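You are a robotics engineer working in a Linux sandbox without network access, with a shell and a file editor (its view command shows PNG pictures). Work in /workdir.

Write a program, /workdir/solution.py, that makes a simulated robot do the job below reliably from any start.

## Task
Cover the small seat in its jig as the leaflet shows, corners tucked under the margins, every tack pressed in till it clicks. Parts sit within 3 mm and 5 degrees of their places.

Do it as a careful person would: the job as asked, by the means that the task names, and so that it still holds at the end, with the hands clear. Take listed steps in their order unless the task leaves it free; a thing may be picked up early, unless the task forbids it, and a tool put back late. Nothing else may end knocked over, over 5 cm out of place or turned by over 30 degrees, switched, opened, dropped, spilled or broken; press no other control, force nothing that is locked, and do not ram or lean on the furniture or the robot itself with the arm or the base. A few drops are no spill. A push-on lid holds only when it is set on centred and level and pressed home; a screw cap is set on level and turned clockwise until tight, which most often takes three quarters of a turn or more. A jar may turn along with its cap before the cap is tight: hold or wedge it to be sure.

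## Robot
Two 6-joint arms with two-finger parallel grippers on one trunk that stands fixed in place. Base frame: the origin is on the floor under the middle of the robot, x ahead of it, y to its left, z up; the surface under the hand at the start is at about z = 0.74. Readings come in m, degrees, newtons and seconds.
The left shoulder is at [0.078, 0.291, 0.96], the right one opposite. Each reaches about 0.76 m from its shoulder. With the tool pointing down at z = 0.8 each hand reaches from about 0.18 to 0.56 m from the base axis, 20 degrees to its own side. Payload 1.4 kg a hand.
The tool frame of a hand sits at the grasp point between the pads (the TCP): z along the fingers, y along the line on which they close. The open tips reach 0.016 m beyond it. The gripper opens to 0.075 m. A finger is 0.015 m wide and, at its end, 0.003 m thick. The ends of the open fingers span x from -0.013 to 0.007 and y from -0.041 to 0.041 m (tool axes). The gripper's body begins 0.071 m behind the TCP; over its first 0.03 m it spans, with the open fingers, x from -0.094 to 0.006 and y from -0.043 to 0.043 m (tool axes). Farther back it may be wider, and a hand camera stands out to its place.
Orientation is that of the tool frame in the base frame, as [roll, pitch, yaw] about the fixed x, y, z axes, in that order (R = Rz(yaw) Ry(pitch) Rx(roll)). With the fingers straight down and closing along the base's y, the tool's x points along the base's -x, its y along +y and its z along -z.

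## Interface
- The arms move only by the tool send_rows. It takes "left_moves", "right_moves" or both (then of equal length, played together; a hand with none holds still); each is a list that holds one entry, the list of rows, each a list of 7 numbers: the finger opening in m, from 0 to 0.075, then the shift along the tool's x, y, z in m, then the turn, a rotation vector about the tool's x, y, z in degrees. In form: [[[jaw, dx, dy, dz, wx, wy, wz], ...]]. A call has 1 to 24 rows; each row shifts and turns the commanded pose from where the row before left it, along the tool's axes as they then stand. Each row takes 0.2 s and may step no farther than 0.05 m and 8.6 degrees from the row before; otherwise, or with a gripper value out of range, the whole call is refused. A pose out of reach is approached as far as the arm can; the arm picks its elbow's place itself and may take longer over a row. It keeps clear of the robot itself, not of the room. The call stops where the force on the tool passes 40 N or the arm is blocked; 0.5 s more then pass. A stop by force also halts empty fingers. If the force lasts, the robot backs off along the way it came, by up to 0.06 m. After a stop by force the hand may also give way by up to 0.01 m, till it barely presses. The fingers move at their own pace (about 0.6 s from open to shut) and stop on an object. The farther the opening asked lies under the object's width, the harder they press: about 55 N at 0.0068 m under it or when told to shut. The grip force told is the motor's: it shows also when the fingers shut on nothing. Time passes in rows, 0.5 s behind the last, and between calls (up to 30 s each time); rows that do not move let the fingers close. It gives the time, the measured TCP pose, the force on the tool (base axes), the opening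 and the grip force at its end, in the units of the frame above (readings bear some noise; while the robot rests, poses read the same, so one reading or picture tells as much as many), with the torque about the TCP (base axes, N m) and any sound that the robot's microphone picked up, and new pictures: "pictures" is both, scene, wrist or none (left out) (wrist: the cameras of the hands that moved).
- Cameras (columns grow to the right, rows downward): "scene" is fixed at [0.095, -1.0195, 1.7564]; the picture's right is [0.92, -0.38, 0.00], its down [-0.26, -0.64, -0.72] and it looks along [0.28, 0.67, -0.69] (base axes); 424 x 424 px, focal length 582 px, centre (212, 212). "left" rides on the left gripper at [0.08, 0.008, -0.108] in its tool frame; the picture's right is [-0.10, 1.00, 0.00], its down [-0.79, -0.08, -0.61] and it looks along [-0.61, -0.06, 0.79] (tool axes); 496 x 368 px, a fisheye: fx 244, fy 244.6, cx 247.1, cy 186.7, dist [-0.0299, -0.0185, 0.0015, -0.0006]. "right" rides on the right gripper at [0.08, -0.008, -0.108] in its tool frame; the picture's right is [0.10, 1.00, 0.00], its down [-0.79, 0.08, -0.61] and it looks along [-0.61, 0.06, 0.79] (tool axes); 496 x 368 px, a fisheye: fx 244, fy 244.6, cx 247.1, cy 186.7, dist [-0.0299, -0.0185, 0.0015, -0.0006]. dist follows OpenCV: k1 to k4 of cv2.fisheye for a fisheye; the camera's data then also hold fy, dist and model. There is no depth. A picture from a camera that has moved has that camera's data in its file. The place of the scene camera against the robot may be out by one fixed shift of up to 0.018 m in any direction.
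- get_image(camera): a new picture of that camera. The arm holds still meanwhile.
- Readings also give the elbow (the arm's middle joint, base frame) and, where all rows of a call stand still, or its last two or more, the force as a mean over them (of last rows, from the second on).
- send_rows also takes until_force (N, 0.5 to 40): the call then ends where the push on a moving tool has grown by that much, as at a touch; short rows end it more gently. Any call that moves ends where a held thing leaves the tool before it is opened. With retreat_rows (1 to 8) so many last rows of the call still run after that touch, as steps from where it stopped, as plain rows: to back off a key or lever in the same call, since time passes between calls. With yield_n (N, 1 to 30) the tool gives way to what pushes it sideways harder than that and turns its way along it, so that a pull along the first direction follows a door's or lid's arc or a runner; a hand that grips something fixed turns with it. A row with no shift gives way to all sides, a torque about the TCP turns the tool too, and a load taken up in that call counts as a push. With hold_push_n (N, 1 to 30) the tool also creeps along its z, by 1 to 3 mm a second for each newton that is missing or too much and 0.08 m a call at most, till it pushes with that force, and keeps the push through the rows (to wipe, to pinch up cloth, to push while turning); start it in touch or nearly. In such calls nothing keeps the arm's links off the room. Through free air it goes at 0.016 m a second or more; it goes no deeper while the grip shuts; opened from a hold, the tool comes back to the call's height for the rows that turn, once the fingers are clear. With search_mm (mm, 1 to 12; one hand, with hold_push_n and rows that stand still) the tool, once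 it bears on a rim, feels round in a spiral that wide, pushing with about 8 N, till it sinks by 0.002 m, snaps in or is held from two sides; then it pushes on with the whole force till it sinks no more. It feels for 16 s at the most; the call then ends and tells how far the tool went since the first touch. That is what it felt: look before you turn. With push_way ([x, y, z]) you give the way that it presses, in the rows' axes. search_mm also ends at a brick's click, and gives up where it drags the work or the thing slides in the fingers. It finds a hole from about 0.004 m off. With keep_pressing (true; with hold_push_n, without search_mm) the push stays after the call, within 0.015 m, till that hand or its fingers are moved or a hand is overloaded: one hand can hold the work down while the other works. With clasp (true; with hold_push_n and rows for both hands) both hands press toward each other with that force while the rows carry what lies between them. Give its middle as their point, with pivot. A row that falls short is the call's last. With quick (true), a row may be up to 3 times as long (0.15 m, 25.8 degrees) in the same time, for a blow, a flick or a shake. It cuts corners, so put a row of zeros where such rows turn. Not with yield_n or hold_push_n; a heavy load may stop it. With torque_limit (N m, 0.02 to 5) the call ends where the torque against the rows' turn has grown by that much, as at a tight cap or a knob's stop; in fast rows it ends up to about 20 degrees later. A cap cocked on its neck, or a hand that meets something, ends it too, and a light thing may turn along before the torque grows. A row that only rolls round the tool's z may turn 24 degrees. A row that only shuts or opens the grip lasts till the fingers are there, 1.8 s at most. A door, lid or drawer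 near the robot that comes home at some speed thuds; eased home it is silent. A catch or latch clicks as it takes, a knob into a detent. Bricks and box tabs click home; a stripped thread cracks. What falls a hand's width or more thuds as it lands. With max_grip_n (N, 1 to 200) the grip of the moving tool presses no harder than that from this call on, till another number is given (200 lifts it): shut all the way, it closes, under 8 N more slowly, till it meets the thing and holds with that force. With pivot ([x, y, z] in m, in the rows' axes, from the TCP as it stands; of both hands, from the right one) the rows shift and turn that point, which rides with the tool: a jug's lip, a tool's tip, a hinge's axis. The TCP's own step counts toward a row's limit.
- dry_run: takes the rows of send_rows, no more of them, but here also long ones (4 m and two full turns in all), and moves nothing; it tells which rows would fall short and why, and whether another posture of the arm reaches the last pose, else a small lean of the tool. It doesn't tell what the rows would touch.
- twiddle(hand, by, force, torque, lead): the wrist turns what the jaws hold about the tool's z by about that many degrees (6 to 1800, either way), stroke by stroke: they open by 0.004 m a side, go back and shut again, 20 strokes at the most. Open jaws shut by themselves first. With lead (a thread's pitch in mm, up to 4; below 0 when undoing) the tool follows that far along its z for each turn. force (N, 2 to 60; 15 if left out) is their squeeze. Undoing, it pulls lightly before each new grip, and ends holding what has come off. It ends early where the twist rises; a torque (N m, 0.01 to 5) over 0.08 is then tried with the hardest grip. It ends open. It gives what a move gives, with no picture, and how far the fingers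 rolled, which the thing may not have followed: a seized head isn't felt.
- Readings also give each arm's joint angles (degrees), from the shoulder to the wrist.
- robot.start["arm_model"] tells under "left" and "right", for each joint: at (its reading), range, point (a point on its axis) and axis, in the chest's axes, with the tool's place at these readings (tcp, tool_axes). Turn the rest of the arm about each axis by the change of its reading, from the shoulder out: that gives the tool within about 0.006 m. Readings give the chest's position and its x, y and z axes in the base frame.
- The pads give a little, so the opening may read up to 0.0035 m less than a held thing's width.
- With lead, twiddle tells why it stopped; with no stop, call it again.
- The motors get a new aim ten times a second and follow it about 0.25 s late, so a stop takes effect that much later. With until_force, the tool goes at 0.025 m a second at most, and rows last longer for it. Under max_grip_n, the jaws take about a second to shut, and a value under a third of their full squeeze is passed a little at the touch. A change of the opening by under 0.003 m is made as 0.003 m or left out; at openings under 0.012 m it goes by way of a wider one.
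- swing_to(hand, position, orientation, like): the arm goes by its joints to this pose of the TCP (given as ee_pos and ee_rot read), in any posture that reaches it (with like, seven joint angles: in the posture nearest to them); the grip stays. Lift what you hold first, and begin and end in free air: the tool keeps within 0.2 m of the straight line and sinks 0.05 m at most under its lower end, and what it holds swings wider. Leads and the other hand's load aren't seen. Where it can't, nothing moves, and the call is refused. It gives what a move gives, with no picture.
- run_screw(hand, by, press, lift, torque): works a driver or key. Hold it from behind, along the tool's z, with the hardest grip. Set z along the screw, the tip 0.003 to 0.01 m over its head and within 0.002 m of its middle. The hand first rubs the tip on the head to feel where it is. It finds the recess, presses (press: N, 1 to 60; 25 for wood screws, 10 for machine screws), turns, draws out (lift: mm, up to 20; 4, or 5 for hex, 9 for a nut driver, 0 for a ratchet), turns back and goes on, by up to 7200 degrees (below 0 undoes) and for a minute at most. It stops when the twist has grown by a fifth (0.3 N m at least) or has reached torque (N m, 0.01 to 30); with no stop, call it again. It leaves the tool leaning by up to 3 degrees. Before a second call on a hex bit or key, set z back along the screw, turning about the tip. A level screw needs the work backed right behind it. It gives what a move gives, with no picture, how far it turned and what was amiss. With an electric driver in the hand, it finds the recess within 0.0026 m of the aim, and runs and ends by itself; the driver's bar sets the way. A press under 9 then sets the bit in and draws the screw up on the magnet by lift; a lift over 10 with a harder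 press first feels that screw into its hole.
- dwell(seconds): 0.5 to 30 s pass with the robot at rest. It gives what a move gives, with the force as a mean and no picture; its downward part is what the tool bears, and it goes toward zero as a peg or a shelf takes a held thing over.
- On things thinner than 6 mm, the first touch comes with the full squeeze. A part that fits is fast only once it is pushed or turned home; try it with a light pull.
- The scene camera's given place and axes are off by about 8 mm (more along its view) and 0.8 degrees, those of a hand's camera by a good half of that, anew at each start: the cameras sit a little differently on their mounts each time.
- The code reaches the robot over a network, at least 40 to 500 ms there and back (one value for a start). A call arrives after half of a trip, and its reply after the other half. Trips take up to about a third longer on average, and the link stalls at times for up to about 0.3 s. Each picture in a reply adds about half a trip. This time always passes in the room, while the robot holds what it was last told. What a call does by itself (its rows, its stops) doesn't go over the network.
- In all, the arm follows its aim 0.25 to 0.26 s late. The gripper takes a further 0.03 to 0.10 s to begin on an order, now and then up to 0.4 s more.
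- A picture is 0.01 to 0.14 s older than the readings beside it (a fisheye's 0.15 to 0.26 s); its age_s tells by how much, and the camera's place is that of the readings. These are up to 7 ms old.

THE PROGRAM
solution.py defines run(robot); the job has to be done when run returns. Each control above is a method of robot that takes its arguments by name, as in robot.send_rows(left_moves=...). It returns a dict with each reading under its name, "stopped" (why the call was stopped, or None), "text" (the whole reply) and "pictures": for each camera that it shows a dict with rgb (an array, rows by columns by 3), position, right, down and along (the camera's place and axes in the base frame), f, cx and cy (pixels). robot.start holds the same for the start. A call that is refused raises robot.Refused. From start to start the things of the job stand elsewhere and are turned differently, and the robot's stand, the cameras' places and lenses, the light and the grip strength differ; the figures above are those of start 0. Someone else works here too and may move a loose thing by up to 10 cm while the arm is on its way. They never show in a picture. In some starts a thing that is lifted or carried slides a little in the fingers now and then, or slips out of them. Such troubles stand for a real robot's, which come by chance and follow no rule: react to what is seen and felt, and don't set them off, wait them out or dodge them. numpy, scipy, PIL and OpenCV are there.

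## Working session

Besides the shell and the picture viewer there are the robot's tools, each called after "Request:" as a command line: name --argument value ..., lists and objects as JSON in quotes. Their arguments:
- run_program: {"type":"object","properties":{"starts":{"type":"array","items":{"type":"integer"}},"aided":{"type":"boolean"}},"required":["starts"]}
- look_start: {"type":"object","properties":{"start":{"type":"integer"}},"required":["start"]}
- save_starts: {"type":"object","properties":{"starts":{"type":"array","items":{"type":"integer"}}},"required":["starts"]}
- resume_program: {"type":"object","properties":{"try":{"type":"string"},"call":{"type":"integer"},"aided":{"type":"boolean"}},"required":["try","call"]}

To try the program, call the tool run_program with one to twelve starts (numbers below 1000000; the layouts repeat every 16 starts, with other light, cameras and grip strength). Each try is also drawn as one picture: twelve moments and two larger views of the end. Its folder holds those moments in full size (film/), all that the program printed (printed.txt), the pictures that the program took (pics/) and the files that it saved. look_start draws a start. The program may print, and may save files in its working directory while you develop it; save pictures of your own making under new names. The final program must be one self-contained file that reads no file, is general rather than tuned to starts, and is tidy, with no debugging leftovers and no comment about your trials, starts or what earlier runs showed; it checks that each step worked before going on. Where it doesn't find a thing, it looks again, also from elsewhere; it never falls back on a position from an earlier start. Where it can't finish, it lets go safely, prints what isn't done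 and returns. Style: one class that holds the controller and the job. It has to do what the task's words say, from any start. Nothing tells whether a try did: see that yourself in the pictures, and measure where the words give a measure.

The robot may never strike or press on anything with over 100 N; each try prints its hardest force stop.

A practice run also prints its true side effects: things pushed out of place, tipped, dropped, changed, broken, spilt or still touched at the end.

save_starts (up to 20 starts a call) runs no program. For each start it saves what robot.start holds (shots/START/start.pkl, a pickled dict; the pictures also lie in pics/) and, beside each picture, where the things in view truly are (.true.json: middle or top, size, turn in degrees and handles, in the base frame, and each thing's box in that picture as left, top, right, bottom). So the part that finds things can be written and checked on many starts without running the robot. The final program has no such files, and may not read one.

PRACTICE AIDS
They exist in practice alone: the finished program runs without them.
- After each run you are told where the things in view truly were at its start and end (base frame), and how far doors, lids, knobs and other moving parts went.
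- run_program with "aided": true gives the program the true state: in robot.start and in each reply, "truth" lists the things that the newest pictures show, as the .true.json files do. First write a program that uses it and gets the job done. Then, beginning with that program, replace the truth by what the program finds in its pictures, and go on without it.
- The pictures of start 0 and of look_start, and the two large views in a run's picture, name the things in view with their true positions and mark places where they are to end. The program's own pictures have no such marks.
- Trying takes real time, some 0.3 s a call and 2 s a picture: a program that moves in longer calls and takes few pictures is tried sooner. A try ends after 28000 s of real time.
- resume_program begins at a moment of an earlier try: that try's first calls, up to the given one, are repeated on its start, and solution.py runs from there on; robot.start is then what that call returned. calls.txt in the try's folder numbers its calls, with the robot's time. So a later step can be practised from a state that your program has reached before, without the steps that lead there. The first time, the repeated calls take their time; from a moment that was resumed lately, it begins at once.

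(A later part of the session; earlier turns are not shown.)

Request:
run_program --starts '[500,503,512,513,509,501,502,504,505,506,507,508]'

```text
start 500: the program ran to its end; ended at 1594 s after 635 calls; force stops 1, the hardest at 40 N; side effects: none; picture: runs/081_start500/film.png
truly, at the start (base frame, m): firm foam slab middle [0.535, 0.125, 0.775], turned -90.0 degrees; drilled seat ply middle [0.535, -0.485, 0.765], turned -90.0 degrees; press tack middle [0.32, -0.176, 0.76], turned -106.0 degrees; press tack middle [0.399, 0.132, 0.76], turned -9.0 degrees; press tack middle [0.289, 0.084, 0.75], turned -172.0 degrees; press tack middle [0.408, 0.06, 0.76], turned 91.0 degrees; press tack middle [0.325, 0.142, 0.76], turned 0.0 degrees; press tack middle [0.306, -0.581, 0.76], turned -5.0 degrees; press tack middle [0.398, -0.58, 0.76], turned 86.0 degrees; press tack middle [0.288, -0.302, 0.748], turned -103.0 degrees; press tack middle [0.285, -0.495, 0.751], turned 137.0 degrees; press tack middle [0.369, -0.322, 0.76], turned -56.0 degrees; front left linen corner middle [0.418, -0.063, 0.811], turned to -35.1 degrees (shut -60.0, open 93.0); front right linen corner middle [0.418, -0.297, 0.811], turned to -35.1 degrees (shut -60.0, open 93.0); left linen margin middle [0.51, -0.049, 0.812], turned to -35.1 degrees (shut -60.0, open 93.0); right linen margin middle [0.51, -0.311, 0.812], turned to -35.1 degrees (shut -60.0, open 93.0)
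truly, at the end (base frame, m): firm foam slab middle [0.51, -0.18, 0.771], turned -90.0 degrees; drilled seat ply middle [0.51, -0.181, 0.79], turned -90.0 degrees; press tack middle [0.54, -0.282, 0.797], turned 152.0 degrees; press tack middle [0.433, -0.121, 0.798], turned 159.0 degrees; press tack middle [0.479, -0.08, 0.798], turned 147.0 degrees; press tack middle [0.539, -0.08, 0.798], turned 167.0 degrees; press tack middle [0.434, -0.181, 0.798], turned 154.0 degrees; press tack middle [0.585, -0.121, 0.798], turned -129.0 degrees; press tack middle [0.434, -0.241, 0.798], turned -145.0 degrees; press tack middle [0.586, -0.241, 0.798], turned -126.0 degrees; press tack middle [0.586, -0.181, 0.798], turned -176.0 degrees; press tack middle [0.48, -0.282, 0.798], turned 156.0 degrees; front right linen corner middle [0.439, -0.278, 0.796], turned to 90.7 degrees (shut -60.0, open 93.0); right linen margin middle [0.511, -0.285, 0.798], turned to 91.2 degrees (shut -60.0, open 93.0); front linen margin middle [0.431, -0.181, 0.798], turned to 91.2 degrees (shut -60.0, open 93.0)
truly, parts that move: front left linen corner turns from -60 (shut) to 93 (open) degrees: -35.1 at the start, -35.6 to 91.8 on the way, 90.7 at the end; front right linen corner turns from -60 (shut) to 93 (open) degrees: -35.1 at the start, -35.4 to 93 on the way, 90.7 at the end; left linen margin turns from -60 (shut) to 93 (open) degrees: -35.1 at the start, -35.5 to 92.2 on the way, 91.2 at the end; right linen margin turns from -60 (shut) to 93 (open) degrees: -35.1 at the start, -35.5 to 91.6 on the way, 91.2 at the end; yellow air stapler magazine slide slides from 0 (shut) to 110 (open) mm: 0 at the start, 0 to 0 on the way, 0 at the end; yellow air stapler trigger turns from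 0 (shut) to 14 (open) degrees: -0 at the start, -0 to -0 on the way, -0 at the end; front linen margin turns from -60 (shut) to 93 (open) degrees: -35.1 at the start, -42.8 to 92 on the way, 91.2 at the end; back right linen corner turns from -60 (shut) to 93 (open) degrees: -35.1 at the start, -35.4 to 93 on the way, 90.7 at the end
The seat is covered, and all ten tacks have clicked.

start 503: the program ran to its end; ended at 1566 s after 602 calls; force stops 0; side effects: none; picture: runs/081_start503/film.png
truly, at the start (base frame, m): firm foam slab middle [0.485, 0.225, 0.775], turned -90.0 degrees; drilled seat ply middle [0.485, -0.385, 0.765], turned -90.0 degrees; press tack middle [0.356, 0.146, 0.76], turned -36.0 degrees; press tack middle [0.265, 0.057, 0.76], turned 25.0 degrees; press tack middle [0.266, 0.226, 0.76], turned 48.0 degrees; press tack middle [0.273, 0.17, 0.76], turned 120.0 degrees; press tack middle [0.34, 0.34, 0.76], turned 131.0 degrees; press tack middle [0.344, -0.267, 0.76], turned 158.0 degrees; press tack middle [0.242, -0.425, 0.748], turned 121.0 degrees; press tack middle [0.306, -0.059, 0.76], turned -79.0 degrees; press tack middle [0.271, -0.177, 0.76], turned -7.0 degrees; press tack middle [0.343, -0.358, 0.76], turned -152.0 degrees; front left linen corner middle [0.368, 0.037, 0.811], turned to -35.1 degrees (shut -60.0, open 93.0); front right linen corner middle [0.368, -0.197, 0.811], turned to -35.1 degrees (shut -60.0, open 93.0); left linen margin middle [0.46, 0.051, 0.812], turned to -35.1 degrees (shut -60.0, open 93.0); right linen margin middle [0.46, -0.211, 0.812], turned to -35.1 degrees (shut -60.0, open 93.0)
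truly, at the end (base frame, m): firm foam slab middle [0.46, -0.08, 0.771], turned -89.0 degrees; drilled seat ply middle [0.459, -0.081, 0.79], turned -90.0 degrees; press tack middle [0.429, 0.02, 0.798], turned 153.0 degrees; press tack middle [0.535, -0.02, 0.798], turned 174.0 degrees; press tack middle [0.383, -0.021, 0.798], turned 162.0 degrees; press tack middle [0.535, -0.08, 0.798], turned -175.0 degrees; press tack middle [0.383, -0.081, 0.798], turned -152.0 degrees; press tack middle [0.536, -0.14, 0.798], turned -116.0 degrees; press tack middle [0.384, -0.141, 0.798], turned -163.0 degrees; press tack middle [0.489, 0.021, 0.798], turned 51.0 degrees; press tack middle [0.49, -0.181, 0.798], turned -137.0 degrees; press tack middle [0.43, -0.182, 0.798], turned 172.0 degrees; front right linen corner middle [0.389, -0.178, 0.796], turned to 90.7 degrees (shut -60.0, open 93.0); right linen margin middle [0.461, -0.185, 0.798], turned to 91.2 degrees (shut -60.0, open 93.0)
truly, parts that move: front left linen corner turns from -60 (shut) to 93 (open) degrees: -35.1 at the start, -35.4 to 91.9 on the way, 90.7 at the end; front right linen corner turns from -60 (shut) to 93 (open) degrees: -35.1 at the start, -35.8 to 92.9 on the way, 90.7 at the end; left linen margin turns from -60 (shut) to 93 (open) degrees: -35.1 at the start, -35.7 to 92.5 on the way, 91.2 at the end; right linen margin turns from -60 (shut) to 93 (open) degrees: -35.1 at the start, -36 to 91.3 on the way, 91.2 at the end; yellow air stapler magazine slide slides from 0 (shut) to 110 (open) mm: 0 at the start, 0 to 0 on the way, 0 at the end; front linen margin turns from -60 (shut) to 93 (open) degrees: -35.1 at the start, -35.5 to 91.6 on the way, 91.2 at the end; back right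 linen corner turns from -60 (shut) to 93 (open) degrees: -35.1 at the start, -35.6 to 91.8 on the way, 90.7 at the end; yellow air stapler trigger turns from 0 (shut) to 14 (open) degrees: -0 at the start, -0 to -0 on the way, -0 at the end
neither hand can get at a tack; going on
The seat is covered, and all ten tacks have clicked.

start 512: the program ran to its end; ended at 2066 s after 788 calls; force stops 1, the hardest at 40 N; side effects: none; picture: runs/081_start512/film.png
truly, at the start (base frame, m): firm foam slab middle [0.535, 0.225, 0.775], turned -90.0 degrees; drilled seat ply middle [0.535, -0.385, 0.765], turned -90.0 degrees; press tack middle [0.369, 0.065, 0.76], turned 102.0 degrees; press tack middle [0.4, 0.233, 0.76], turned 176.0 degrees; press tack middle [0.331, 0.334, 0.76], turned -90.0 degrees; press tack middle [0.453, 0.385, 0.748], turned 67.0 degrees; press tack middle [0.41, 0.267, 0.76], turned 49.0 degrees; press tack middle [0.34, -0.099, 0.76], turned -162.0 degrees; press tack middle [0.287, -0.024, 0.751], turned 170.0 degrees; press tack middle [0.334, -0.478, 0.76], turned 177.0 degrees; press tack middle [0.323, -0.291, 0.76], turned -22.0 degrees; press tack middle [0.315, -0.232, 0.76], turned -87.0 degrees; front linen margin middle [0.403, -0.08, 0.812], turned to -35.1 degrees (shut -60.0, open 93.0); front right linen corner middle [0.418, -0.197, 0.811], turned to -35.1 degrees (shut -60.0, open 93.0); front left linen corner middle [0.418, 0.037, 0.811], turned to -35.1 degrees (shut -60.0, open 93.0); right linen margin middle [0.51, -0.211, 0.812], turned to -35.1 degrees (shut -60.0, open 93.0)
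truly, at the end (base frame, m): firm foam slab middle [0.511, -0.079, 0.771], turned -90.0 degrees; drilled seat ply middle [0.51, -0.081, 0.79], turned -90.0 degrees; press tack middle [0.586, -0.021, 0.798], turned -142.0 degrees; press tack middle [0.539, 0.02, 0.798], turned 123.0 degrees; press tack middle [0.434, -0.021, 0.798], turned 111.0 degrees; press tack middle [0.479, 0.02, 0.798], turned 154.0 degrees; press tack middle [0.586, -0.081, 0.798], turned 116.0 degrees; press tack middle [0.54, -0.182, 0.798], turned 150.0 degrees; press tack middle [0.434, -0.141, 0.798], turned -84.0 degrees; press tack middle [0.434, -0.081, 0.798], turned -176.0 degrees; press tack middle [0.48, -0.182, 0.798], turned -137.0 degrees; press tack middle [0.586, -0.141, 0.798], turned 170.0 degrees; front right linen corner middle [0.438, -0.177, 0.796], turned to 90.6 degrees (shut -60.0, open 93.0)
truly, parts that move: front linen margin turns from -60 (shut) to 93 (open) degrees: -35.1 at the start, -36.1 to 91.9 on the way, 91.1 at the end; front right linen corner turns from -60 (shut) to 93 (open) degrees: -35.1 at the start, -36 to 93 on the way, 90.6 at the end; front left linen corner turns from -60 (shut) to 93 (open) degrees: -35.1 at the start, -35.7 to 91.3 on the way, 90.7 at the end; right linen margin turns from -60 (shut) to 93 (open) degrees: -35.1 at the start, -35.6 to 91.4 on the way, 90.9 at the end; back right linen corner turns from -60 (shut) to 93 (open) degrees: -35.1 at the start, -35.4 to 92.8 on the way, 90.7 at the end; yellow air stapler magazine slide slides from 0 (shut) to 110 (open) mm: 0 at the start, 0 to 0 on the way, 0 at the end; yellow air stapler trigger turns from 0 (shut) to 14 (open) degrees: -0 at the start, -0 to -0 on the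 way, -0 at the end; left linen margin turns from -60 (shut) to 93 (open) degrees: -35.1 at the start, -35.6 to 91.9 on the way, 91.2 at the end
a tack doesn't go into its eyelet; going on
a tack doesn't stand in its eyelet; going on
a tack isn't where it was; going on
The seat is covered, and all ten tacks have clicked.

start 513: the program ran to its end; ended at 1667 s after 681 calls; force stops 3, the hardest at 40 N; side effects: none; picture: runs/081_start513/film.png
truly, at the start (base frame, m): firm foam slab middle [0.585, 0.275, 0.775], turned -90.0 degrees; drilled seat ply middle [0.585, -0.335, 0.765], turned -90.0 degrees; press tack middle [0.398, 0.15, 0.76], turned 53.0 degrees; press tack middle [0.336, 0.083, 0.748], turned -107.0 degrees; press tack middle [0.372, 0.002, 0.76], turned 58.0 degrees; press tack middle [0.365, 0.331, 0.76], turned 5.0 degrees; press tack middle [0.419, 0.411, 0.76], turned -2.0 degrees; press tack middle [0.423, -0.077, 0.76], turned -34.0 degrees; press tack middle [0.341, -0.42, 0.748], turned 100.0 degrees; press tack middle [0.376, -0.367, 0.76], turned 12.0 degrees; press tack middle [0.427, -0.175, 0.76], turned -54.0 degrees; press tack middle [0.452, -0.334, 0.76], turned -99.0 degrees; front left linen corner middle [0.468, 0.087, 0.811], turned to -35.1 degrees (shut -60.0, open 93.0); left linen margin middle [0.56, 0.101, 0.812], turned to -35.1 degrees (shut -60.0, open 93.0); front linen margin middle [0.454, -0.03, 0.812], turned to -35.1 degrees (shut -60.0, open 93.0); front right linen corner middle [0.468, -0.147, 0.811], turned to -35.1 degrees (shut -60.0, open 93.0)
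truly, at the end (base frame, m): firm foam slab middle [0.56, -0.03, 0.771], turned -90.0 degrees; drilled seat ply middle [0.56, -0.031, 0.79], turned -90.0 degrees; press tack middle [0.529, 0.07, 0.798], turned 129.0 degrees; press tack middle [0.589, 0.071, 0.798], turned -173.0 degrees; press tack middle [0.59, -0.131, 0.798], turned -154.0 degrees; press tack middle [0.483, 0.029, 0.798], turned 120.0 degrees; press tack middle [0.484, -0.031, 0.798], turned 140.0 degrees; press tack middle [0.636, -0.09, 0.798], turned 171.0 degrees; press tack middle [0.635, 0.03, 0.798], turned -174.0 degrees; press tack middle [0.484, -0.091, 0.798], turned -164.0 degrees; press tack middle [0.53, -0.132, 0.798], turned -168.0 degrees; press tack middle [0.636, -0.03, 0.798], turned -164.0 degrees; yellow air stapler magazine slide middle [0.415, 0.868, 0.762], slid to 0.0 (shut 0.0, open 0.11)
truly, parts that move: front left linen corner turns from -60 (shut) to 93 (open) degrees: -35.1 at the start, -37.1 to 91.1 on the way, 90.7 at the end; left linen margin turns from -60 (shut) to 93 (open) degrees: -35.1 at the start, -39.4 to 91.6 on the way, 91.2 at the end; front linen margin turns from -60 (shut) to 93 (open) degrees: -35.1 at the start, -44 to 92.2 on the way, 91.2 at the end; front right linen corner turns from -60 (shut) to 93 (open) degrees: -35.1 at the start, -36.8 to 91.1 on the way, 90.7 at the end; right linen margin turns from -60 (shut) to 93 (open) degrees: -35.1 at the start, -36.2 to 91.7 on the way, 91.2 at the end; yellow air stapler magazine slide slides from 0 (shut) to 110 (open) mm: 0 at the start, 0 to 0 on the way, 0 at the end; back right linen corner turns from -60 (shut) to 93 (open) degrees: -35.1 at the start, -36.5 to 90.9 on the way,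 90.7 at the end; back left linen corner turns from -60 (shut) to 93 (open) degrees: -35.1 at the start, -59.8 to 91.1 on the way, 90.7 at the end
The seat is covered, and all ten tacks have clicked.

start 509: the program ran to its end; ended at 1528 s after 627 calls; force stops 2, the hardest at 40 N; side effects: none; picture: runs/081_start509/film.png
truly, at the start (base frame, m): firm foam slab middle [0.585, 0.275, 0.775], turned -90.0 degrees; drilled seat ply middle [0.585, -0.335, 0.765], turned -90.0 degrees; press tack middle [0.409, 0.028, 0.76], turned 159.0 degrees; press tack middle [0.467, 0.282, 0.76], turned 145.0 degrees; press tack middle [0.421, 0.435, 0.748], turned 75.0 degrees; press tack middle [0.358, 0.176, 0.76], turned -89.0 degrees; press tack middle [0.444, 0.226, 0.76], turned 97.0 degrees; press tack middle [0.453, -0.399, 0.76], turned 176.0 degrees; press tack middle [0.385, -0.387, 0.76], turned -62.0 degrees; press tack middle [0.458, -0.35, 0.76], turned 173.0 degrees; press tack middle [0.373, -0.353, 0.76], turned 66.0 degrees; press tack middle [0.368, -0.301, 0.76], turned 77.0 degrees; front left linen corner middle [0.468, 0.087, 0.811], turned to -35.1 degrees (shut -60.0, open 93.0); left linen margin middle [0.56, 0.101, 0.812], turned to -35.1 degrees (shut -60.0, open 93.0); front linen margin middle [0.454, -0.03, 0.812], turned to -35.1 degrees (shut -60.0, open 93.0); front right linen corner middle [0.468, -0.147, 0.811], turned to -35.1 degrees (shut -60.0, open 93.0)
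truly, at the end (base frame, m): firm foam slab middle [0.56, -0.03, 0.771], turned -89.0 degrees; drilled seat ply middle [0.559, -0.031, 0.79], turned -90.0 degrees; press tack middle [0.589, -0.132, 0.798], turned -136.0 degrees; press tack middle [0.483, 0.029, 0.798], turned 175.0 degrees; press tack middle [0.483, -0.031, 0.798], turned 135.0 degrees; press tack middle [0.589, 0.07, 0.798], turned 132.0 degrees; press tack middle [0.529, 0.07, 0.798], turned -159.0 degrees; press tack middle [0.635, 0.029, 0.798], turned -124.0 degrees; press tack middle [0.483, -0.091, 0.798], turned -180.0 degrees; press tack middle [0.529, -0.132, 0.798], turned -132.0 degrees; press tack middle [0.635, -0.031, 0.798], turned -127.0 degrees; press tack middle [0.635, -0.091, 0.798], turned -125.0 degrees; yellow air stapler magazine slide middle [0.414, 0.868, 0.762], slid to 0.0 (shut 0.0, open 0.11)
truly, parts that move: front left linen corner turns from -60 (shut) to 93 (open) degrees: -35.1 at the start, -35.4 to 90.9 on the way, 90.7 at the end; left linen margin turns from -60 (shut) to 93 (open) degrees: -35.1 at the start, -36 to 91.3 on the way, 91 at the end; front linen margin turns from -60 (shut) to 93 (open) degrees: -35.1 at the start, -35.7 to 91.4 on the way, 91.2 at the end; front right linen corner turns from -60 (shut) to 93 (open) degrees: -35.1 at the start, -36.1 to 90.9 on the way, 90.7 at the end; right linen margin turns from -60 (shut) to 93 (open) degrees: -35.1 at the start, -36.5 to 91.5 on the way, 91.1 at the end; yellow air stapler magazine slide slides from 0 (shut) to 110 (open) mm: 0 at the start, 0 to 0 on the way, 0 at the end; back right linen corner turns from -60 (shut) to 93 (open) degrees: -35.1 at the start, -35.9 to 91 on the way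, 90.6 at the end; back left linen corner turns from -60 (shut) to 93 (open) degrees: -35.1 at the start, -35.4 to 91 on the way, 90.7 at the end
The seat is covered, and all ten tacks have clicked.

start 501: the program ran to its end; ended at 1660 s after 660 calls; force stops 0; side effects: none; picture: runs/081_start501/film.png
truly, at the start (base frame, m): firm foam slab middle [0.535, 0.275, 0.775], turned -90.0 degrees; drilled seat ply middle [0.535, -0.335, 0.765], turned -90.0 degrees; press tack middle [0.431, 0.426, 0.748], turned -75.0 degrees; press tack middle [0.284, 0.385, 0.748], turned 46.0 degrees; press tack middle [0.304, 0.02, 0.76], turned 24.0 degrees; press tack middle [0.314, 0.298, 0.76], turned -14.0 degrees; press tack middle [0.462, 0.422, 0.748], turned -177.0 degrees; press tack middle [0.29, -0.194, 0.751], turned 136.0 degrees; press tack middle [0.367, 0.003, 0.76], turned 84.0 degrees; press tack middle [0.339, -0.36, 0.76], turned 37.0 degrees; press tack middle [0.303, -0.097, 0.76], turned 62.0 degrees; press tack middle [0.409, -0.379, 0.76], turned 180.0 degrees; front linen margin middle [0.404, -0.03, 0.812], turned to -35.1 degrees (shut -60.0, open 93.0); front right linen corner middle [0.418, -0.147, 0.811], turned to -35.1 degrees (shut -60.0, open 93.0); front left linen corner middle [0.418, 0.087, 0.811], turned to -35.1 degrees (shut -60.0, open 93.0); covering jig middle [0.48, -0.03, 0.753], turned -90.0 degrees
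truly, at the end (base frame, m): firm foam slab middle [0.51, -0.031, 0.771], turned -89.0 degrees; drilled seat ply middle [0.509, -0.031, 0.79], turned -90.0 degrees; press tack middle [0.433, 0.029, 0.798], turned -170.0 degrees; press tack middle [0.585, -0.031, 0.798], turned 139.0 degrees; press tack middle [0.585, 0.029, 0.798], turned -180.0 degrees; press tack middle [0.478, 0.07, 0.798], turned 126.0 degrees; press tack middle [0.585, -0.091, 0.798], turned 132.0 degrees; press tack middle [0.479, -0.132, 0.798], turned 67.0 degrees; press tack middle [0.538, 0.07, 0.798], turned -177.0 degrees; press tack middle [0.433, -0.091, 0.798], turned -139.0 degrees; press tack middle [0.539, -0.132, 0.798], turned -132.0 degrees; press tack middle [0.433, -0.031, 0.798], turned -117.0 degrees; yellow air stapler magazine slide middle [0.365, 0.868, 0.762], slid to 0.0 (shut 0.0, open 0.11)
truly, parts that move: front linen margin turns from -60 (shut) to 93 (open) degrees: -35.1 at the start, -37.3 to 92.2 on the way, 91.2 at the end; front right linen corner turns from -60 (shut) to 93 (open) degrees: -35.1 at the start, -35.5 to 91.6 on the way, 90.7 at the end; front left linen corner turns from -60 (shut) to 93 (open) degrees: -35.1 at the start, -35.6 to 90.9 on the way, 90.7 at the end; left linen margin turns from -60 (shut) to 93 (open) degrees: -35.1 at the start, -35.8 to 91.4 on the way, 91.2 at the end; back left linen corner turns from -60 (shut) to 93 (open) degrees: -35.1 at the start, -35.7 to 90.9 on the way, 90.7 at the end; yellow air stapler magazine slide slides from 0 (shut) to 110 (open) mm: 0 at the start, 0 to 0 on the way, 0 at the end; right linen margin turns from -60 (shut) to 93 (open) degrees: -35.1 at the start, -35.5 to 91.3 on the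 way, 91.2 at the end; back right linen corner turns from -60 (shut) to 93 (open) degrees: -35.1 at the start, -35.3 to 93 on the way, 90.7 at the end
The seat is covered, and all ten tacks have clicked.

start 502: the program ran to its end; ended at 1693 s after 635 calls; force stops 0; side effects: none; picture: runs/081_start502/film.png
truly, at the start (base frame, m): firm foam slab middle [0.485, 0.275, 0.775], turned -90.0 degrees; drilled seat ply middle [0.485, -0.335, 0.765], turned -90.0 degrees; press tack middle [0.261, 0.162, 0.76], turned -80.0 degrees; press tack middle [0.334, 0.433, 0.748], turned -92.0 degrees; press tack middle [0.271, 0.241, 0.76], turned 25.0 degrees; press tack middle [0.265, 0.02, 0.76], turned -135.0 degrees; press tack middle [0.235, 0.308, 0.748], turned 16.0 degrees; press tack middle [0.257, -0.163, 0.76], turned -101.0 degrees; press tack middle [0.261, -0.425, 0.76], turned -63.0 degrees; press tack middle [0.27, -0.236, 0.76], turned -65.0 degrees; press tack middle [0.27, -0.202, 0.76], turned -64.0 degrees; press tack middle [0.36, -0.403, 0.76], turned 6.0 degrees; front right linen corner middle [0.368, -0.147, 0.811], turned to -35.1 degrees (shut -60.0, open 93.0); right linen margin middle [0.46, -0.161, 0.812], turned to -35.1 degrees (shut -60.0, open 93.0); front left linen corner middle [0.368, 0.087, 0.811], turned to -35.1 degrees (shut -60.0, open 93.0); left linen margin middle [0.46, 0.101, 0.812], turned to -35.1 degrees (shut -60.0, open 93.0)
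truly, at the end (base frame, m): firm foam slab middle [0.461, -0.028, 0.771], turned -90.0 degrees; drilled seat ply middle [0.46, -0.03, 0.79], turned -90.0 degrees; press tack middle [0.535, 0.03, 0.798], turned 125.0 degrees; press tack middle [0.383, 0.03, 0.798], turned 165.0 degrees; press tack middle [0.429, 0.071, 0.798], turned 176.0 degrees; press tack middle [0.489, 0.071, 0.798], turned 123.0 degrees; press tack middle [0.536, -0.03, 0.798], turned 153.0 degrees; press tack middle [0.49, -0.131, 0.798], turned 177.0 degrees; press tack middle [0.384, -0.03, 0.798], turned -166.0 degrees; press tack middle [0.43, -0.131, 0.798], turned -175.0 degrees; press tack middle [0.536, -0.09, 0.798], turned -179.0 degrees; press tack middle [0.384, -0.09, 0.798], turned -172.0 degrees
truly, parts that move: front right linen corner turns from -60 (shut) to 93 (open) degrees: -35.1 at the start, -35.5 to 90.8 on the way, 90.7 at the end; right linen margin turns from -60 (shut) to 93 (open) degrees: -35.1 at the start, -36.9 to 91.3 on the way, 91.2 at the end; front left linen corner turns from -60 (shut) to 93 (open) degrees: -35.1 at the start, -35.5 to 91 on the way, 90.7 at the end; left linen margin turns from -60 (shut) to 93 (open) degrees: -35.1 at the start, -36.4 to 91.5 on the way, 91.2 at the end; back right linen corner turns from -60 (shut) to 93 (open) degrees: -35.1 at the start, -35.7 to 91.8 on the way, 90.7 at the end; front linen margin turns from -60 (shut) to 93 (open) degrees: -35.1 at the start, -35.6 to 92.3 on the way, 91.2 at the end; yellow air stapler magazine slide slides from 0 (shut) to 110 (open) mm: 0 at the start, 0 to 0 on the way, 0 at the end; back left linen corner turns from -60 (shut) to 93 (open) degrees: -35.1 at the start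, -35.5 to 91.6 on the way, 90.7 at the end
The seat is covered, and all ten tacks have clicked.

start 504: the program ran to its end; ended at 1787 s after 667 calls; force stops 1, the hardest at 40 N; side effects: none; picture: runs/081_start504/film.png
truly, at the start (base frame, m): firm foam slab middle [0.485, 0.225, 0.775], turned -90.0 degrees; drilled seat ply middle [0.485, -0.385, 0.765], turned -90.0 degrees; press tack middle [0.3, -0.02, 0.76], turned -91.0 degrees; press tack middle [0.247, -0.011, 0.76], turned -99.0 degrees; press tack middle [0.273, 0.33, 0.76], turned -32.0 degrees; press tack middle [0.355, 0.133, 0.76], turned -70.0 degrees; press tack middle [0.357, 0.266, 0.76], turned -89.0 degrees; press tack middle [0.257, -0.136, 0.76], turned 37.0 degrees; press tack middle [0.279, -0.495, 0.76], turned 51.0 degrees; press tack middle [0.346, -0.433, 0.76], turned 52.0 degrees; press tack middle [0.344, -0.472, 0.76], turned 69.0 degrees; press tack middle [0.35, -0.344, 0.76], turned 46.0 degrees; front linen margin middle [0.353, -0.08, 0.812], turned to -35.1 degrees (shut -60.0, open 93.0); front left linen corner middle [0.368, 0.037, 0.811], turned to -35.1 degrees (shut -60.0, open 93.0); front right linen corner middle [0.368, -0.197, 0.811], turned to -35.1 degrees (shut -60.0, open 93.0); left linen margin middle [0.46, 0.051, 0.812], turned to -35.1 degrees (shut -60.0, open 93.0)
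truly, at the end (base frame, m): firm foam slab middle [0.46, -0.078, 0.771], turned -90.0 degrees; drilled seat ply middle [0.459, -0.079, 0.79], turned -89.0 degrees; press tack middle [0.491, -0.18, 0.798], turned -174.0 degrees; press tack middle [0.383, -0.08, 0.798], turned -139.0 degrees; press tack middle [0.383, -0.02, 0.798], turned 4.0 degrees; press tack middle [0.488, 0.022, 0.798], turned 160.0 degrees; press tack middle [0.428, 0.021, 0.798], turned 135.0 degrees; press tack middle [0.536, -0.138, 0.798], turned -170.0 degrees; press tack middle [0.535, -0.018, 0.798], turned -138.0 degrees; press tack middle [0.535, -0.078, 0.797], turned -145.0 degrees; press tack middle [0.384, -0.14, 0.798], turned -163.0 degrees; press tack middle [0.431, -0.181, 0.798], turned -171.0 degrees; yellow air stapler magazine slide middle [0.315, 0.818, 0.762], slid to 0.0 (shut 0.0, open 0.11); yellow air stapler hose coupler middle [0.206, 0.882, 0.762], turned -82.0 degrees; front right linen corner middle [0.387, -0.176, 0.796], turned to 90.7 degrees (shut -60.0, open 93.0); right linen margin middle [0.46, -0.183, 0.798], turned to 91.2 degrees (shut -60.0, open 93.0)
truly, parts that move: front linen margin turns from -60 (shut) to 93 (open) degrees: -35.1 at the start, -35.6 to 91.4 on the way, 91.1 at the end; front left linen corner turns from -60 (shut) to 93 (open) degrees: -35.1 at the start, -35.5 to 91.2 on the way, 90.6 at the end; front right linen corner turns from -60 (shut) to 93 (open) degrees: -35.1 at the start, -35.3 to 92.8 on the way, 90.7 at the end; left linen margin turns from -60 (shut) to 93 (open) degrees: -35.1 at the start, -38.3 to 91.7 on the way, 91.1 at the end; right linen margin turns from -60 (shut) to 93 (open) degrees: -35.1 at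 the start, -35.5 to 91.8 on the way, 91.2 at the end; back right linen corner turns from -60 (shut) to 93 (open) degrees: -35.1 at the start, -35.3 to 92.4 on the way, 90.7 at the end; yellow air stapler magazine slide slides from 0 (shut) to 110 (open) mm: 0 at the start, 0 to 0 on the way, 0 at the end; back left linen corner turns from -60 (shut) to 93 (open) degrees: -35.1 at the start, -35.3 to 91.9 on the way, 90.7 at the end
a tack isn't where it was; going on
The seat is covered, and all ten tacks have clicked.

start 505: the program ran to its end; ended at 1630 s after 649 calls; force stops 1, the hardest at 40 N; side effects: none; picture: runs/081_start505/film.png
truly, at the start (base frame, m): firm foam slab middle [0.535, 0.275, 0.775], turned -90.0 degrees; drilled seat ply middle [0.535, -0.335, 0.765], turned -90.0 degrees; press tack middle [0.389, 0.266, 0.76], turned 4.0 degrees; press tack middle [0.41, 0.369, 0.76], turned -98.0 degrees; press tack middle [0.288, 0.15, 0.748], turned -106.0 degrees; press tack middle [0.319, 0.368, 0.76], turned -61.0 degrees; press tack middle [0.326, 0.296, 0.76], turned -40.0 degrees; press tack middle [0.362, -0.172, 0.76], turned 14.0 degrees; press tack middle [0.311, -0.074, 0.76], turned -44.0 degrees; press tack middle [0.296, -0.282, 0.76], turned 87.0 degrees; press tack middle [0.301, -0.323, 0.76], turned 53.0 degrees; press tack middle [0.287, -0.45, 0.748], turned -99.0 degrees; front linen margin middle [0.404, -0.03, 0.812], turned to -35.1 degrees (shut -60.0, open 93.0); front right linen corner middle [0.418, -0.147, 0.811], turned to -35.1 degrees (shut -60.0, open 93.0); front left linen corner middle [0.418, 0.087, 0.811], turned to -35.1 degrees (shut -60.0, open 93.0); covering jig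 middle [0.48, -0.03, 0.753], turned -90.0 degrees
truly, at the end (base frame, m): firm foam slab middle [0.512, -0.03, 0.771], turned -90.0 degrees; drilled seat ply middle [0.51, -0.029, 0.79], turned -90.0 degrees; press tack middle [0.586, 0.031, 0.798], turned 145.0 degrees; press tack middle [0.434, -0.029, 0.798], turned 132.0 degrees; press tack middle [0.54, 0.072, 0.798], turned -179.0 degrees; press tack middle [0.434, 0.031, 0.798], turned 138.0 degrees; press tack middle [0.48, 0.072, 0.798], turned 144.0 degrees; press tack middle [0.586, -0.089, 0.798], turned -167.0 degrees; press tack middle [0.54, -0.13, 0.798], turned -153.0 degrees; press tack middle [0.48, -0.13, 0.798], turned -169.0 degrees; press tack middle [0.586, -0.029, 0.798], turned -165.0 degrees; press tack middle [0.434, -0.089, 0.798], turned -131.0 degrees; yellow air stapler magazine slide middle [0.365, 0.868, 0.762], slid to 0.0 (shut 0.0, open 0.11)
truly, parts that move: front linen margin turns from -60 (shut) to 93 (open) degrees: -35.1 at the start, -35.7 to 91.9 on the way, 91.2 at the end; front right linen corner turns from -60 (shut) to 93 (open) degrees: -35.1 at the start, -35.8 to 92.5 on the way, 90.7 at the end; front left linen corner turns from -60 (shut) to 93 (open) degrees: -35.1 at the start, -35.4 to 91 on the way, 90.7 at the end; left linen margin turns from -60 (shut) to 93 (open) degrees: -35.1 at the start, -37.3 to 91.5 on the way, 91.2 at the end; back left linen corner turns from -60 (shut) to 93 (open) degrees: -35.1 at the start, -36 to 91 on the way, 90.6 at the end; yellow air stapler magazine slide slides from 0 (shut) to 110 (open) mm: 0 at the start, 0 to 0 on the way, 0 at the end; right linen margin turns from -60 (shut) to 93 (open) degrees: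 -35.1 at the start, -35.8 to 91.4 on the way, 91.2 at the end; back right linen corner turns from -60 (shut) to 93 (open) degrees: -35.1 at the start, -35.5 to 90.9 on the way, 90.7 at the end
stopped in row 4 (left hand): the held thing left the tool; going on
a tack isn't where it was; going on
The seat is covered, and all ten tacks have clicked.

start 506: the program ran to its end; ended at 1710 s after 719 calls; force stops 3, the hardest at 40 N; side effects: none; picture: runs/081_start506/film.png
truly, at the start (base frame, m): firm foam slab middle [0.485, 0.225, 0.775], turned -90.0 degrees; drilled seat ply middle [0.485, -0.385, 0.765], turned -90.0 degrees; press tack middle [0.299, 0.399, 0.748], turned -63.0 degrees; press tack middle [0.27, 0.195, 0.76], turned 80.0 degrees; press tack middle [0.336, 0.388, 0.748], turned -55.0 degrees; press tack middle [0.358, 0.242, 0.76], turned -4.0 degrees; press tack middle [0.229, 0.182, 0.748], turned 47.0 degrees; press tack middle [0.275, -0.521, 0.76], turned 2.0 degrees; press tack middle [0.234, -0.216, 0.751], turned 177.0 degrees; press tack middle [0.362, -0.507, 0.76], turned -55.0 degrees; press tack middle [0.257, -0.446, 0.76], turned -65.0 degrees; press tack middle [0.232, -0.332, 0.748], turned 62.0 degrees; front linen margin middle [0.353, -0.08, 0.812], turned to -35.1 degrees (shut -60.0, open 93.0); front right linen corner middle [0.368, -0.197, 0.811], turned to -35.1 degrees (shut -60.0, open 93.0); front left linen corner middle [0.368, 0.037, 0.811], turned to -35.1 degrees (shut -60.0, open 93.0); right linen margin middle [0.46, -0.211, 0.812], turned to -35.1 degrees (shut -60.0, open 93.0)
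truly, at the end (base frame, m): firm foam slab middle [0.459, -0.078, 0.771], turned -89.0 degrees; drilled seat ply middle [0.459, -0.079, 0.79], turned -90.0 degrees; press tack middle [0.383, -0.019, 0.798], turned 161.0 degrees; press tack middle [0.535, -0.018, 0.798], turned 136.0 degrees; press tack middle [0.535, -0.078, 0.798], turned -176.0 degrees; press tack middle [0.429, 0.022, 0.798], turned 133.0 degrees; press tack middle [0.489, 0.022, 0.798], turned 121.0 degrees; press tack middle [0.383, -0.079, 0.798], turned -136.0 degrees; press tack middle [0.49, -0.18, 0.798], turned -65.0 degrees; press tack middle [0.384, -0.139, 0.798], turned -145.0 degrees; press tack middle [0.43, -0.18, 0.798], turned -152.0 degrees; press tack middle [0.536, -0.138, 0.798], turned 156.0 degrees; yellow air stapler magazine slide middle [0.315, 0.818, 0.762], slid to 0.0 (shut 0.0, open 0.11); front right linen corner middle [0.387, -0.177, 0.796], turned to 90.7 degrees (shut -60.0, open 93.0); yellow air stapler hose coupler middle [0.206, 0.882, 0.762], turned -82.0 degrees
truly, parts that move: front linen margin turns from -60 (shut) to 93 (open) degrees: -35.1 at the start, -45.3 to 92.5 on the way, 91.2 at the end; front right linen corner turns from -60 (shut) to 93 (open) degrees: -35.1 at the start, -35.7 to 92.6 on the way, 90.7 at the end; front left linen corner turns from -60 (shut) to 93 (open) degrees: -35.1 at the start, -35.6 to 91.9 on the way, 90.6 at the end; right linen margin turns from -60 (shut) to 93 (open) degrees: -35.1 at the start, -35.6 to 91.6 on the way, 91.2 at the end; left linen margin turns from -60 (shut) to 93 (open) degrees: -35.1 at the start, -42.8 to 92.4 on the way, 91.2 at the end; back left linen corner turns from -60 (shut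) to 93 (open) degrees: -35.1 at the start, -35.9 to 93 on the way, 90.7 at the end; yellow air stapler magazine slide slides from 0 (shut) to 110 (open) mm: 0 at the start, 0 to 0 on the way, 0 at the end; back right linen corner turns from -60 (shut) to 93 (open) degrees: -35.1 at the start, -36 to 91.9 on the way, 90.7 at the end
The seat is covered, and all ten tacks have clicked.

start 507: the program ran to its end; ended at 1718 s after 667 calls; force stops 1, the hardest at 40 N; side effects: none; picture: runs/081_start507/film.png
truly, at the start (base frame, m): firm foam slab middle [0.535, 0.275, 0.775], turned -90.0 degrees; drilled seat ply middle [0.535, -0.335, 0.765], turned -90.0 degrees; press tack middle [0.321, 0.325, 0.76], turned 67.0 degrees; press tack middle [0.4, 0.26, 0.76], turned 19.0 degrees; press tack middle [0.383, 0.125, 0.76], turned 69.0 degrees; press tack middle [0.285, 0.231, 0.748], turned 167.0 degrees; press tack middle [0.308, 0.434, 0.748], turned -162.0 degrees; press tack middle [0.33, -0.491, 0.748], turned 58.0 degrees; press tack middle [0.33, -0.312, 0.76], turned 128.0 degrees; press tack middle [0.432, -0.194, 0.76], turned 92.0 degrees; press tack middle [0.311, -0.259, 0.76], turned 162.0 degrees; press tack middle [0.421, -0.245, 0.76], turned 111.0 degrees; front linen margin middle [0.404, -0.03, 0.812], turned to -35.1 degrees (shut -60.0, open 93.0); front left linen corner middle [0.418, 0.087, 0.811], turned to -35.1 degrees (shut -60.0, open 93.0); front right linen corner middle [0.418, -0.147, 0.811], turned to -35.1 degrees (shut -60.0, open 93.0); covering jig middle [0.48, -0.03, 0.753], turned -90.0 degrees
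truly, at the end (base frame, m): firm foam slab middle [0.51, -0.031, 0.771], turned -90.0 degrees; drilled seat ply middle [0.509, -0.03, 0.79], turned -90.0 degrees; press tack middle [0.585, -0.03, 0.798], turned 178.0 degrees; press tack middle [0.479, 0.071, 0.798], turned 106.0 degrees; press tack middle [0.539, 0.071, 0.798], turned -179.0 degrees; press tack middle [0.585, 0.03, 0.798], turned 179.0 degrees; press tack middle [0.433, 0.03, 0.798], turned 164.0 degrees; press tack middle [0.433, -0.09, 0.798], turned -142.0 degrees; press tack middle [0.479, -0.131, 0.798], turned -130.0 degrees; press tack middle [0.433, -0.03, 0.798], turned 153.0 degrees; press tack middle [0.585, -0.09, 0.798], turned -130.0 degrees; press tack middle [0.539, -0.131, 0.798], turned -147.0 degrees; yellow air stapler magazine slide middle [0.365, 0.868, 0.762], slid to 0.0 (shut 0.0, open 0.11)
truly, parts that move: front linen margin turns from -60 (shut) to 93 (open) degrees: -35.1 at the start, -37.8 to 92.2 on the way, 91.2 at the end; front left linen corner turns from -60 (shut) to 93 (open) degrees: -35.1 at the start, -39 to 91 on the way, 90.7 at the end; front right linen corner turns from -60 (shut) to 93 (open) degrees: -35.1 at the start, -39.7 to 91.2 on the way, 90.7 at the end; left linen margin turns from -60 (shut) to 93 (open) degrees: -35.1 at the start, -37.9 to 91.6 on the way, 91.2 at the end; back left linen corner turns from -60 (shut) to 93 (open) degrees: -35.1 at the start, -37.2 to 91 on the way, 90.3 at the end; yellow air stapler magazine slide slides from 0 (shut) to 110 (open) mm: 0 at the start, 0 to 0 on the way, 0 at the end; right linen margin turns from -60 (shut) to 93 (open) degrees: -35.1 at the start, -60 to 91.7 on the way, 91.2 at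 the end; back right linen corner turns from -60 (shut) to 93 (open) degrees: -35.1 at the start, -35.5 to 91.2 on the way, 90.7 at the end
neither hand can press a tack; going on
neither hand can press a tack; going on
neither hand can press a tack; going on
a tack isn't where it was; going on
a tack isn't where it was; going on
a tack isn't where it was; going on
The seat is covered, and all ten tacks have clicked.

start 508: the program ran to its end; ended at 2038 s after 784 calls; force stops 3, the hardest at 40 N; side effects: none; picture: runs/081_start508/film.png
truly, at the start (base frame, m): firm foam slab middle [0.535, 0.175, 0.775], turned -90.0 degrees; drilled seat ply middle [0.535, -0.435, 0.765], turned -90.0 degrees; press tack middle [0.34, 0.03, 0.76], turned 107.0 degrees; press tack middle [0.326, -0.127, 0.76], turned 133.0 degrees; press tack middle [0.413, 0.11, 0.76], turned -67.0 degrees; press tack middle [0.331, 0.394, 0.748], turned -121.0 degrees; press tack middle [0.335, 0.169, 0.76], turned 90.0 degrees; press tack middle [0.416, -0.471, 0.76], turned 66.0 degrees; press tack middle [0.335, -0.336, 0.76], turned -87.0 degrees; press tack middle [0.402, -0.278, 0.76], turned 101.0 degrees; press tack middle [0.344, -0.249, 0.76], turned 28.0 degrees; press tack middle [0.337, -0.41, 0.76], turned -103.0 degrees; front linen margin middle [0.403, -0.13, 0.812], turned to -35.1 degrees (shut -60.0, open 93.0); front left linen corner middle [0.418, -0.013, 0.811], turned to -35.1 degrees (shut -60.0, open 93.0); front right linen corner middle [0.418, -0.247, 0.811], turned to -35.1 degrees (shut -60.0, open 93.0); left linen margin middle [0.51, 0.001, 0.812], turned to -35.1 degrees (shut -60.0, open 93.0)
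truly, at the end (base frame, m): firm foam slab middle [0.511, -0.129, 0.771], turned -90.0 degrees; drilled seat ply middle [0.51, -0.13, 0.79], turned -90.0 degrees; press tack middle [0.585, -0.069, 0.798], turned -13.0 degrees; press tack middle [0.54, -0.231, 0.798], turned -145.0 degrees; press tack middle [0.539, -0.029, 0.798], turned 82.0 degrees; press tack middle [0.433, -0.07, 0.798], turned -54.0 degrees; press tack middle [0.479, -0.029, 0.798], turned 134.0 degrees; press tack middle [0.434, -0.19, 0.798], turned 99.0 degrees; press tack middle [0.48, -0.231, 0.798], turned 163.0 degrees; press tack middle [0.434, -0.13, 0.798], turned -136.0 degrees; press tack middle [0.586, -0.189, 0.798], turned -140.0 degrees; press tack middle [0.586, -0.129, 0.798], turned -169.0 degrees; yellow air stapler magazine slide middle [0.365, 0.768, 0.762], slid to 0.0 (shut 0.0, open 0.11); yellow air stapler hose coupler middle [0.256, 0.832, 0.762], turned -82.0 degrees; front right linen corner middle [0.438, -0.227, 0.796], turned to 90.7 degrees (shut -60.0, open 93.0); right linen margin middle [0.511, -0.233, 0.798], turned to 91.2 degrees (shut -60.0, open 93.0)
truly, parts that move: front linen margin turns from -60 (shut) to 93 (open) degrees: -35.1 at the start, -37 to 91.3 on the way, 91.2 at the end; front left linen corner turns from -60 (shut) to 93 (open) degrees: -35.1 at the start, -38.3 to 91.4 on the way, 90.7 at the end; front right linen corner turns from -60 (shut) to 93 (open) degrees: -35.1 at the start, -36.5 to 93 on the way, 90.7 at the end; left linen margin turns from -60 (shut) to 93 (open) degrees: -35.1 at the start, -37 to 92 on the way, 91.2 at the end; right linen margin turns from -60 (shut) to 93 (open) degrees: -35.1 at the start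, -36.3 to 91.3 on the way, 91.2 at the end; back right linen corner turns from -60 (shut) to 93 (open) degrees: -35.1 at the start, -36.2 to 92.5 on the way, 90.7 at the end; yellow air stapler magazine slide slides from 0 (shut) to 110 (open) mm: 0 at the start, 0 to 0 on the way, 0 at the end; yellow air stapler trigger turns from 0 (shut) to 14 (open) degrees: -0 at the start, -0 to -0 on the way, -0 at the end
stopped in row 5 (left hand): the held thing left the tool; going on
the fingers don't get hold of a tack; going on
a tack isn't where it was; going on
The seat is covered, and all ten tacks have clicked.
```

```bash
cd /workdir; cat endtile.py
```

```text
import sys,glob,cv2,numpy as np
ims=[]
for d in sorted(glob.glob(f'runs/{sys.argv[1]}_*')):
    f=sorted(p for p in glob.glob(d+'/pics/*.png') if 'scene' not in p)
    f.sort(key=lambda p:int(p.split('/')[-1].split('_')[0]))
    im=cv2.imread(f[-1])[0:290,68:428].copy(); cv2.putText(im,d.split('start')[-1],(4,18),0,0.6,(0,255,255),2); ims.append(im)
while len(ims)%4: ims.append(ims[0]*0)
cv2.imwrite('endtile.png',np.vstack([np.hstack(ims[i:i+4]) for i in range(0,len(ims),4)]))
```

```bash
cd /workdir && python endtile.py 081
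```

```text
(no output)
```

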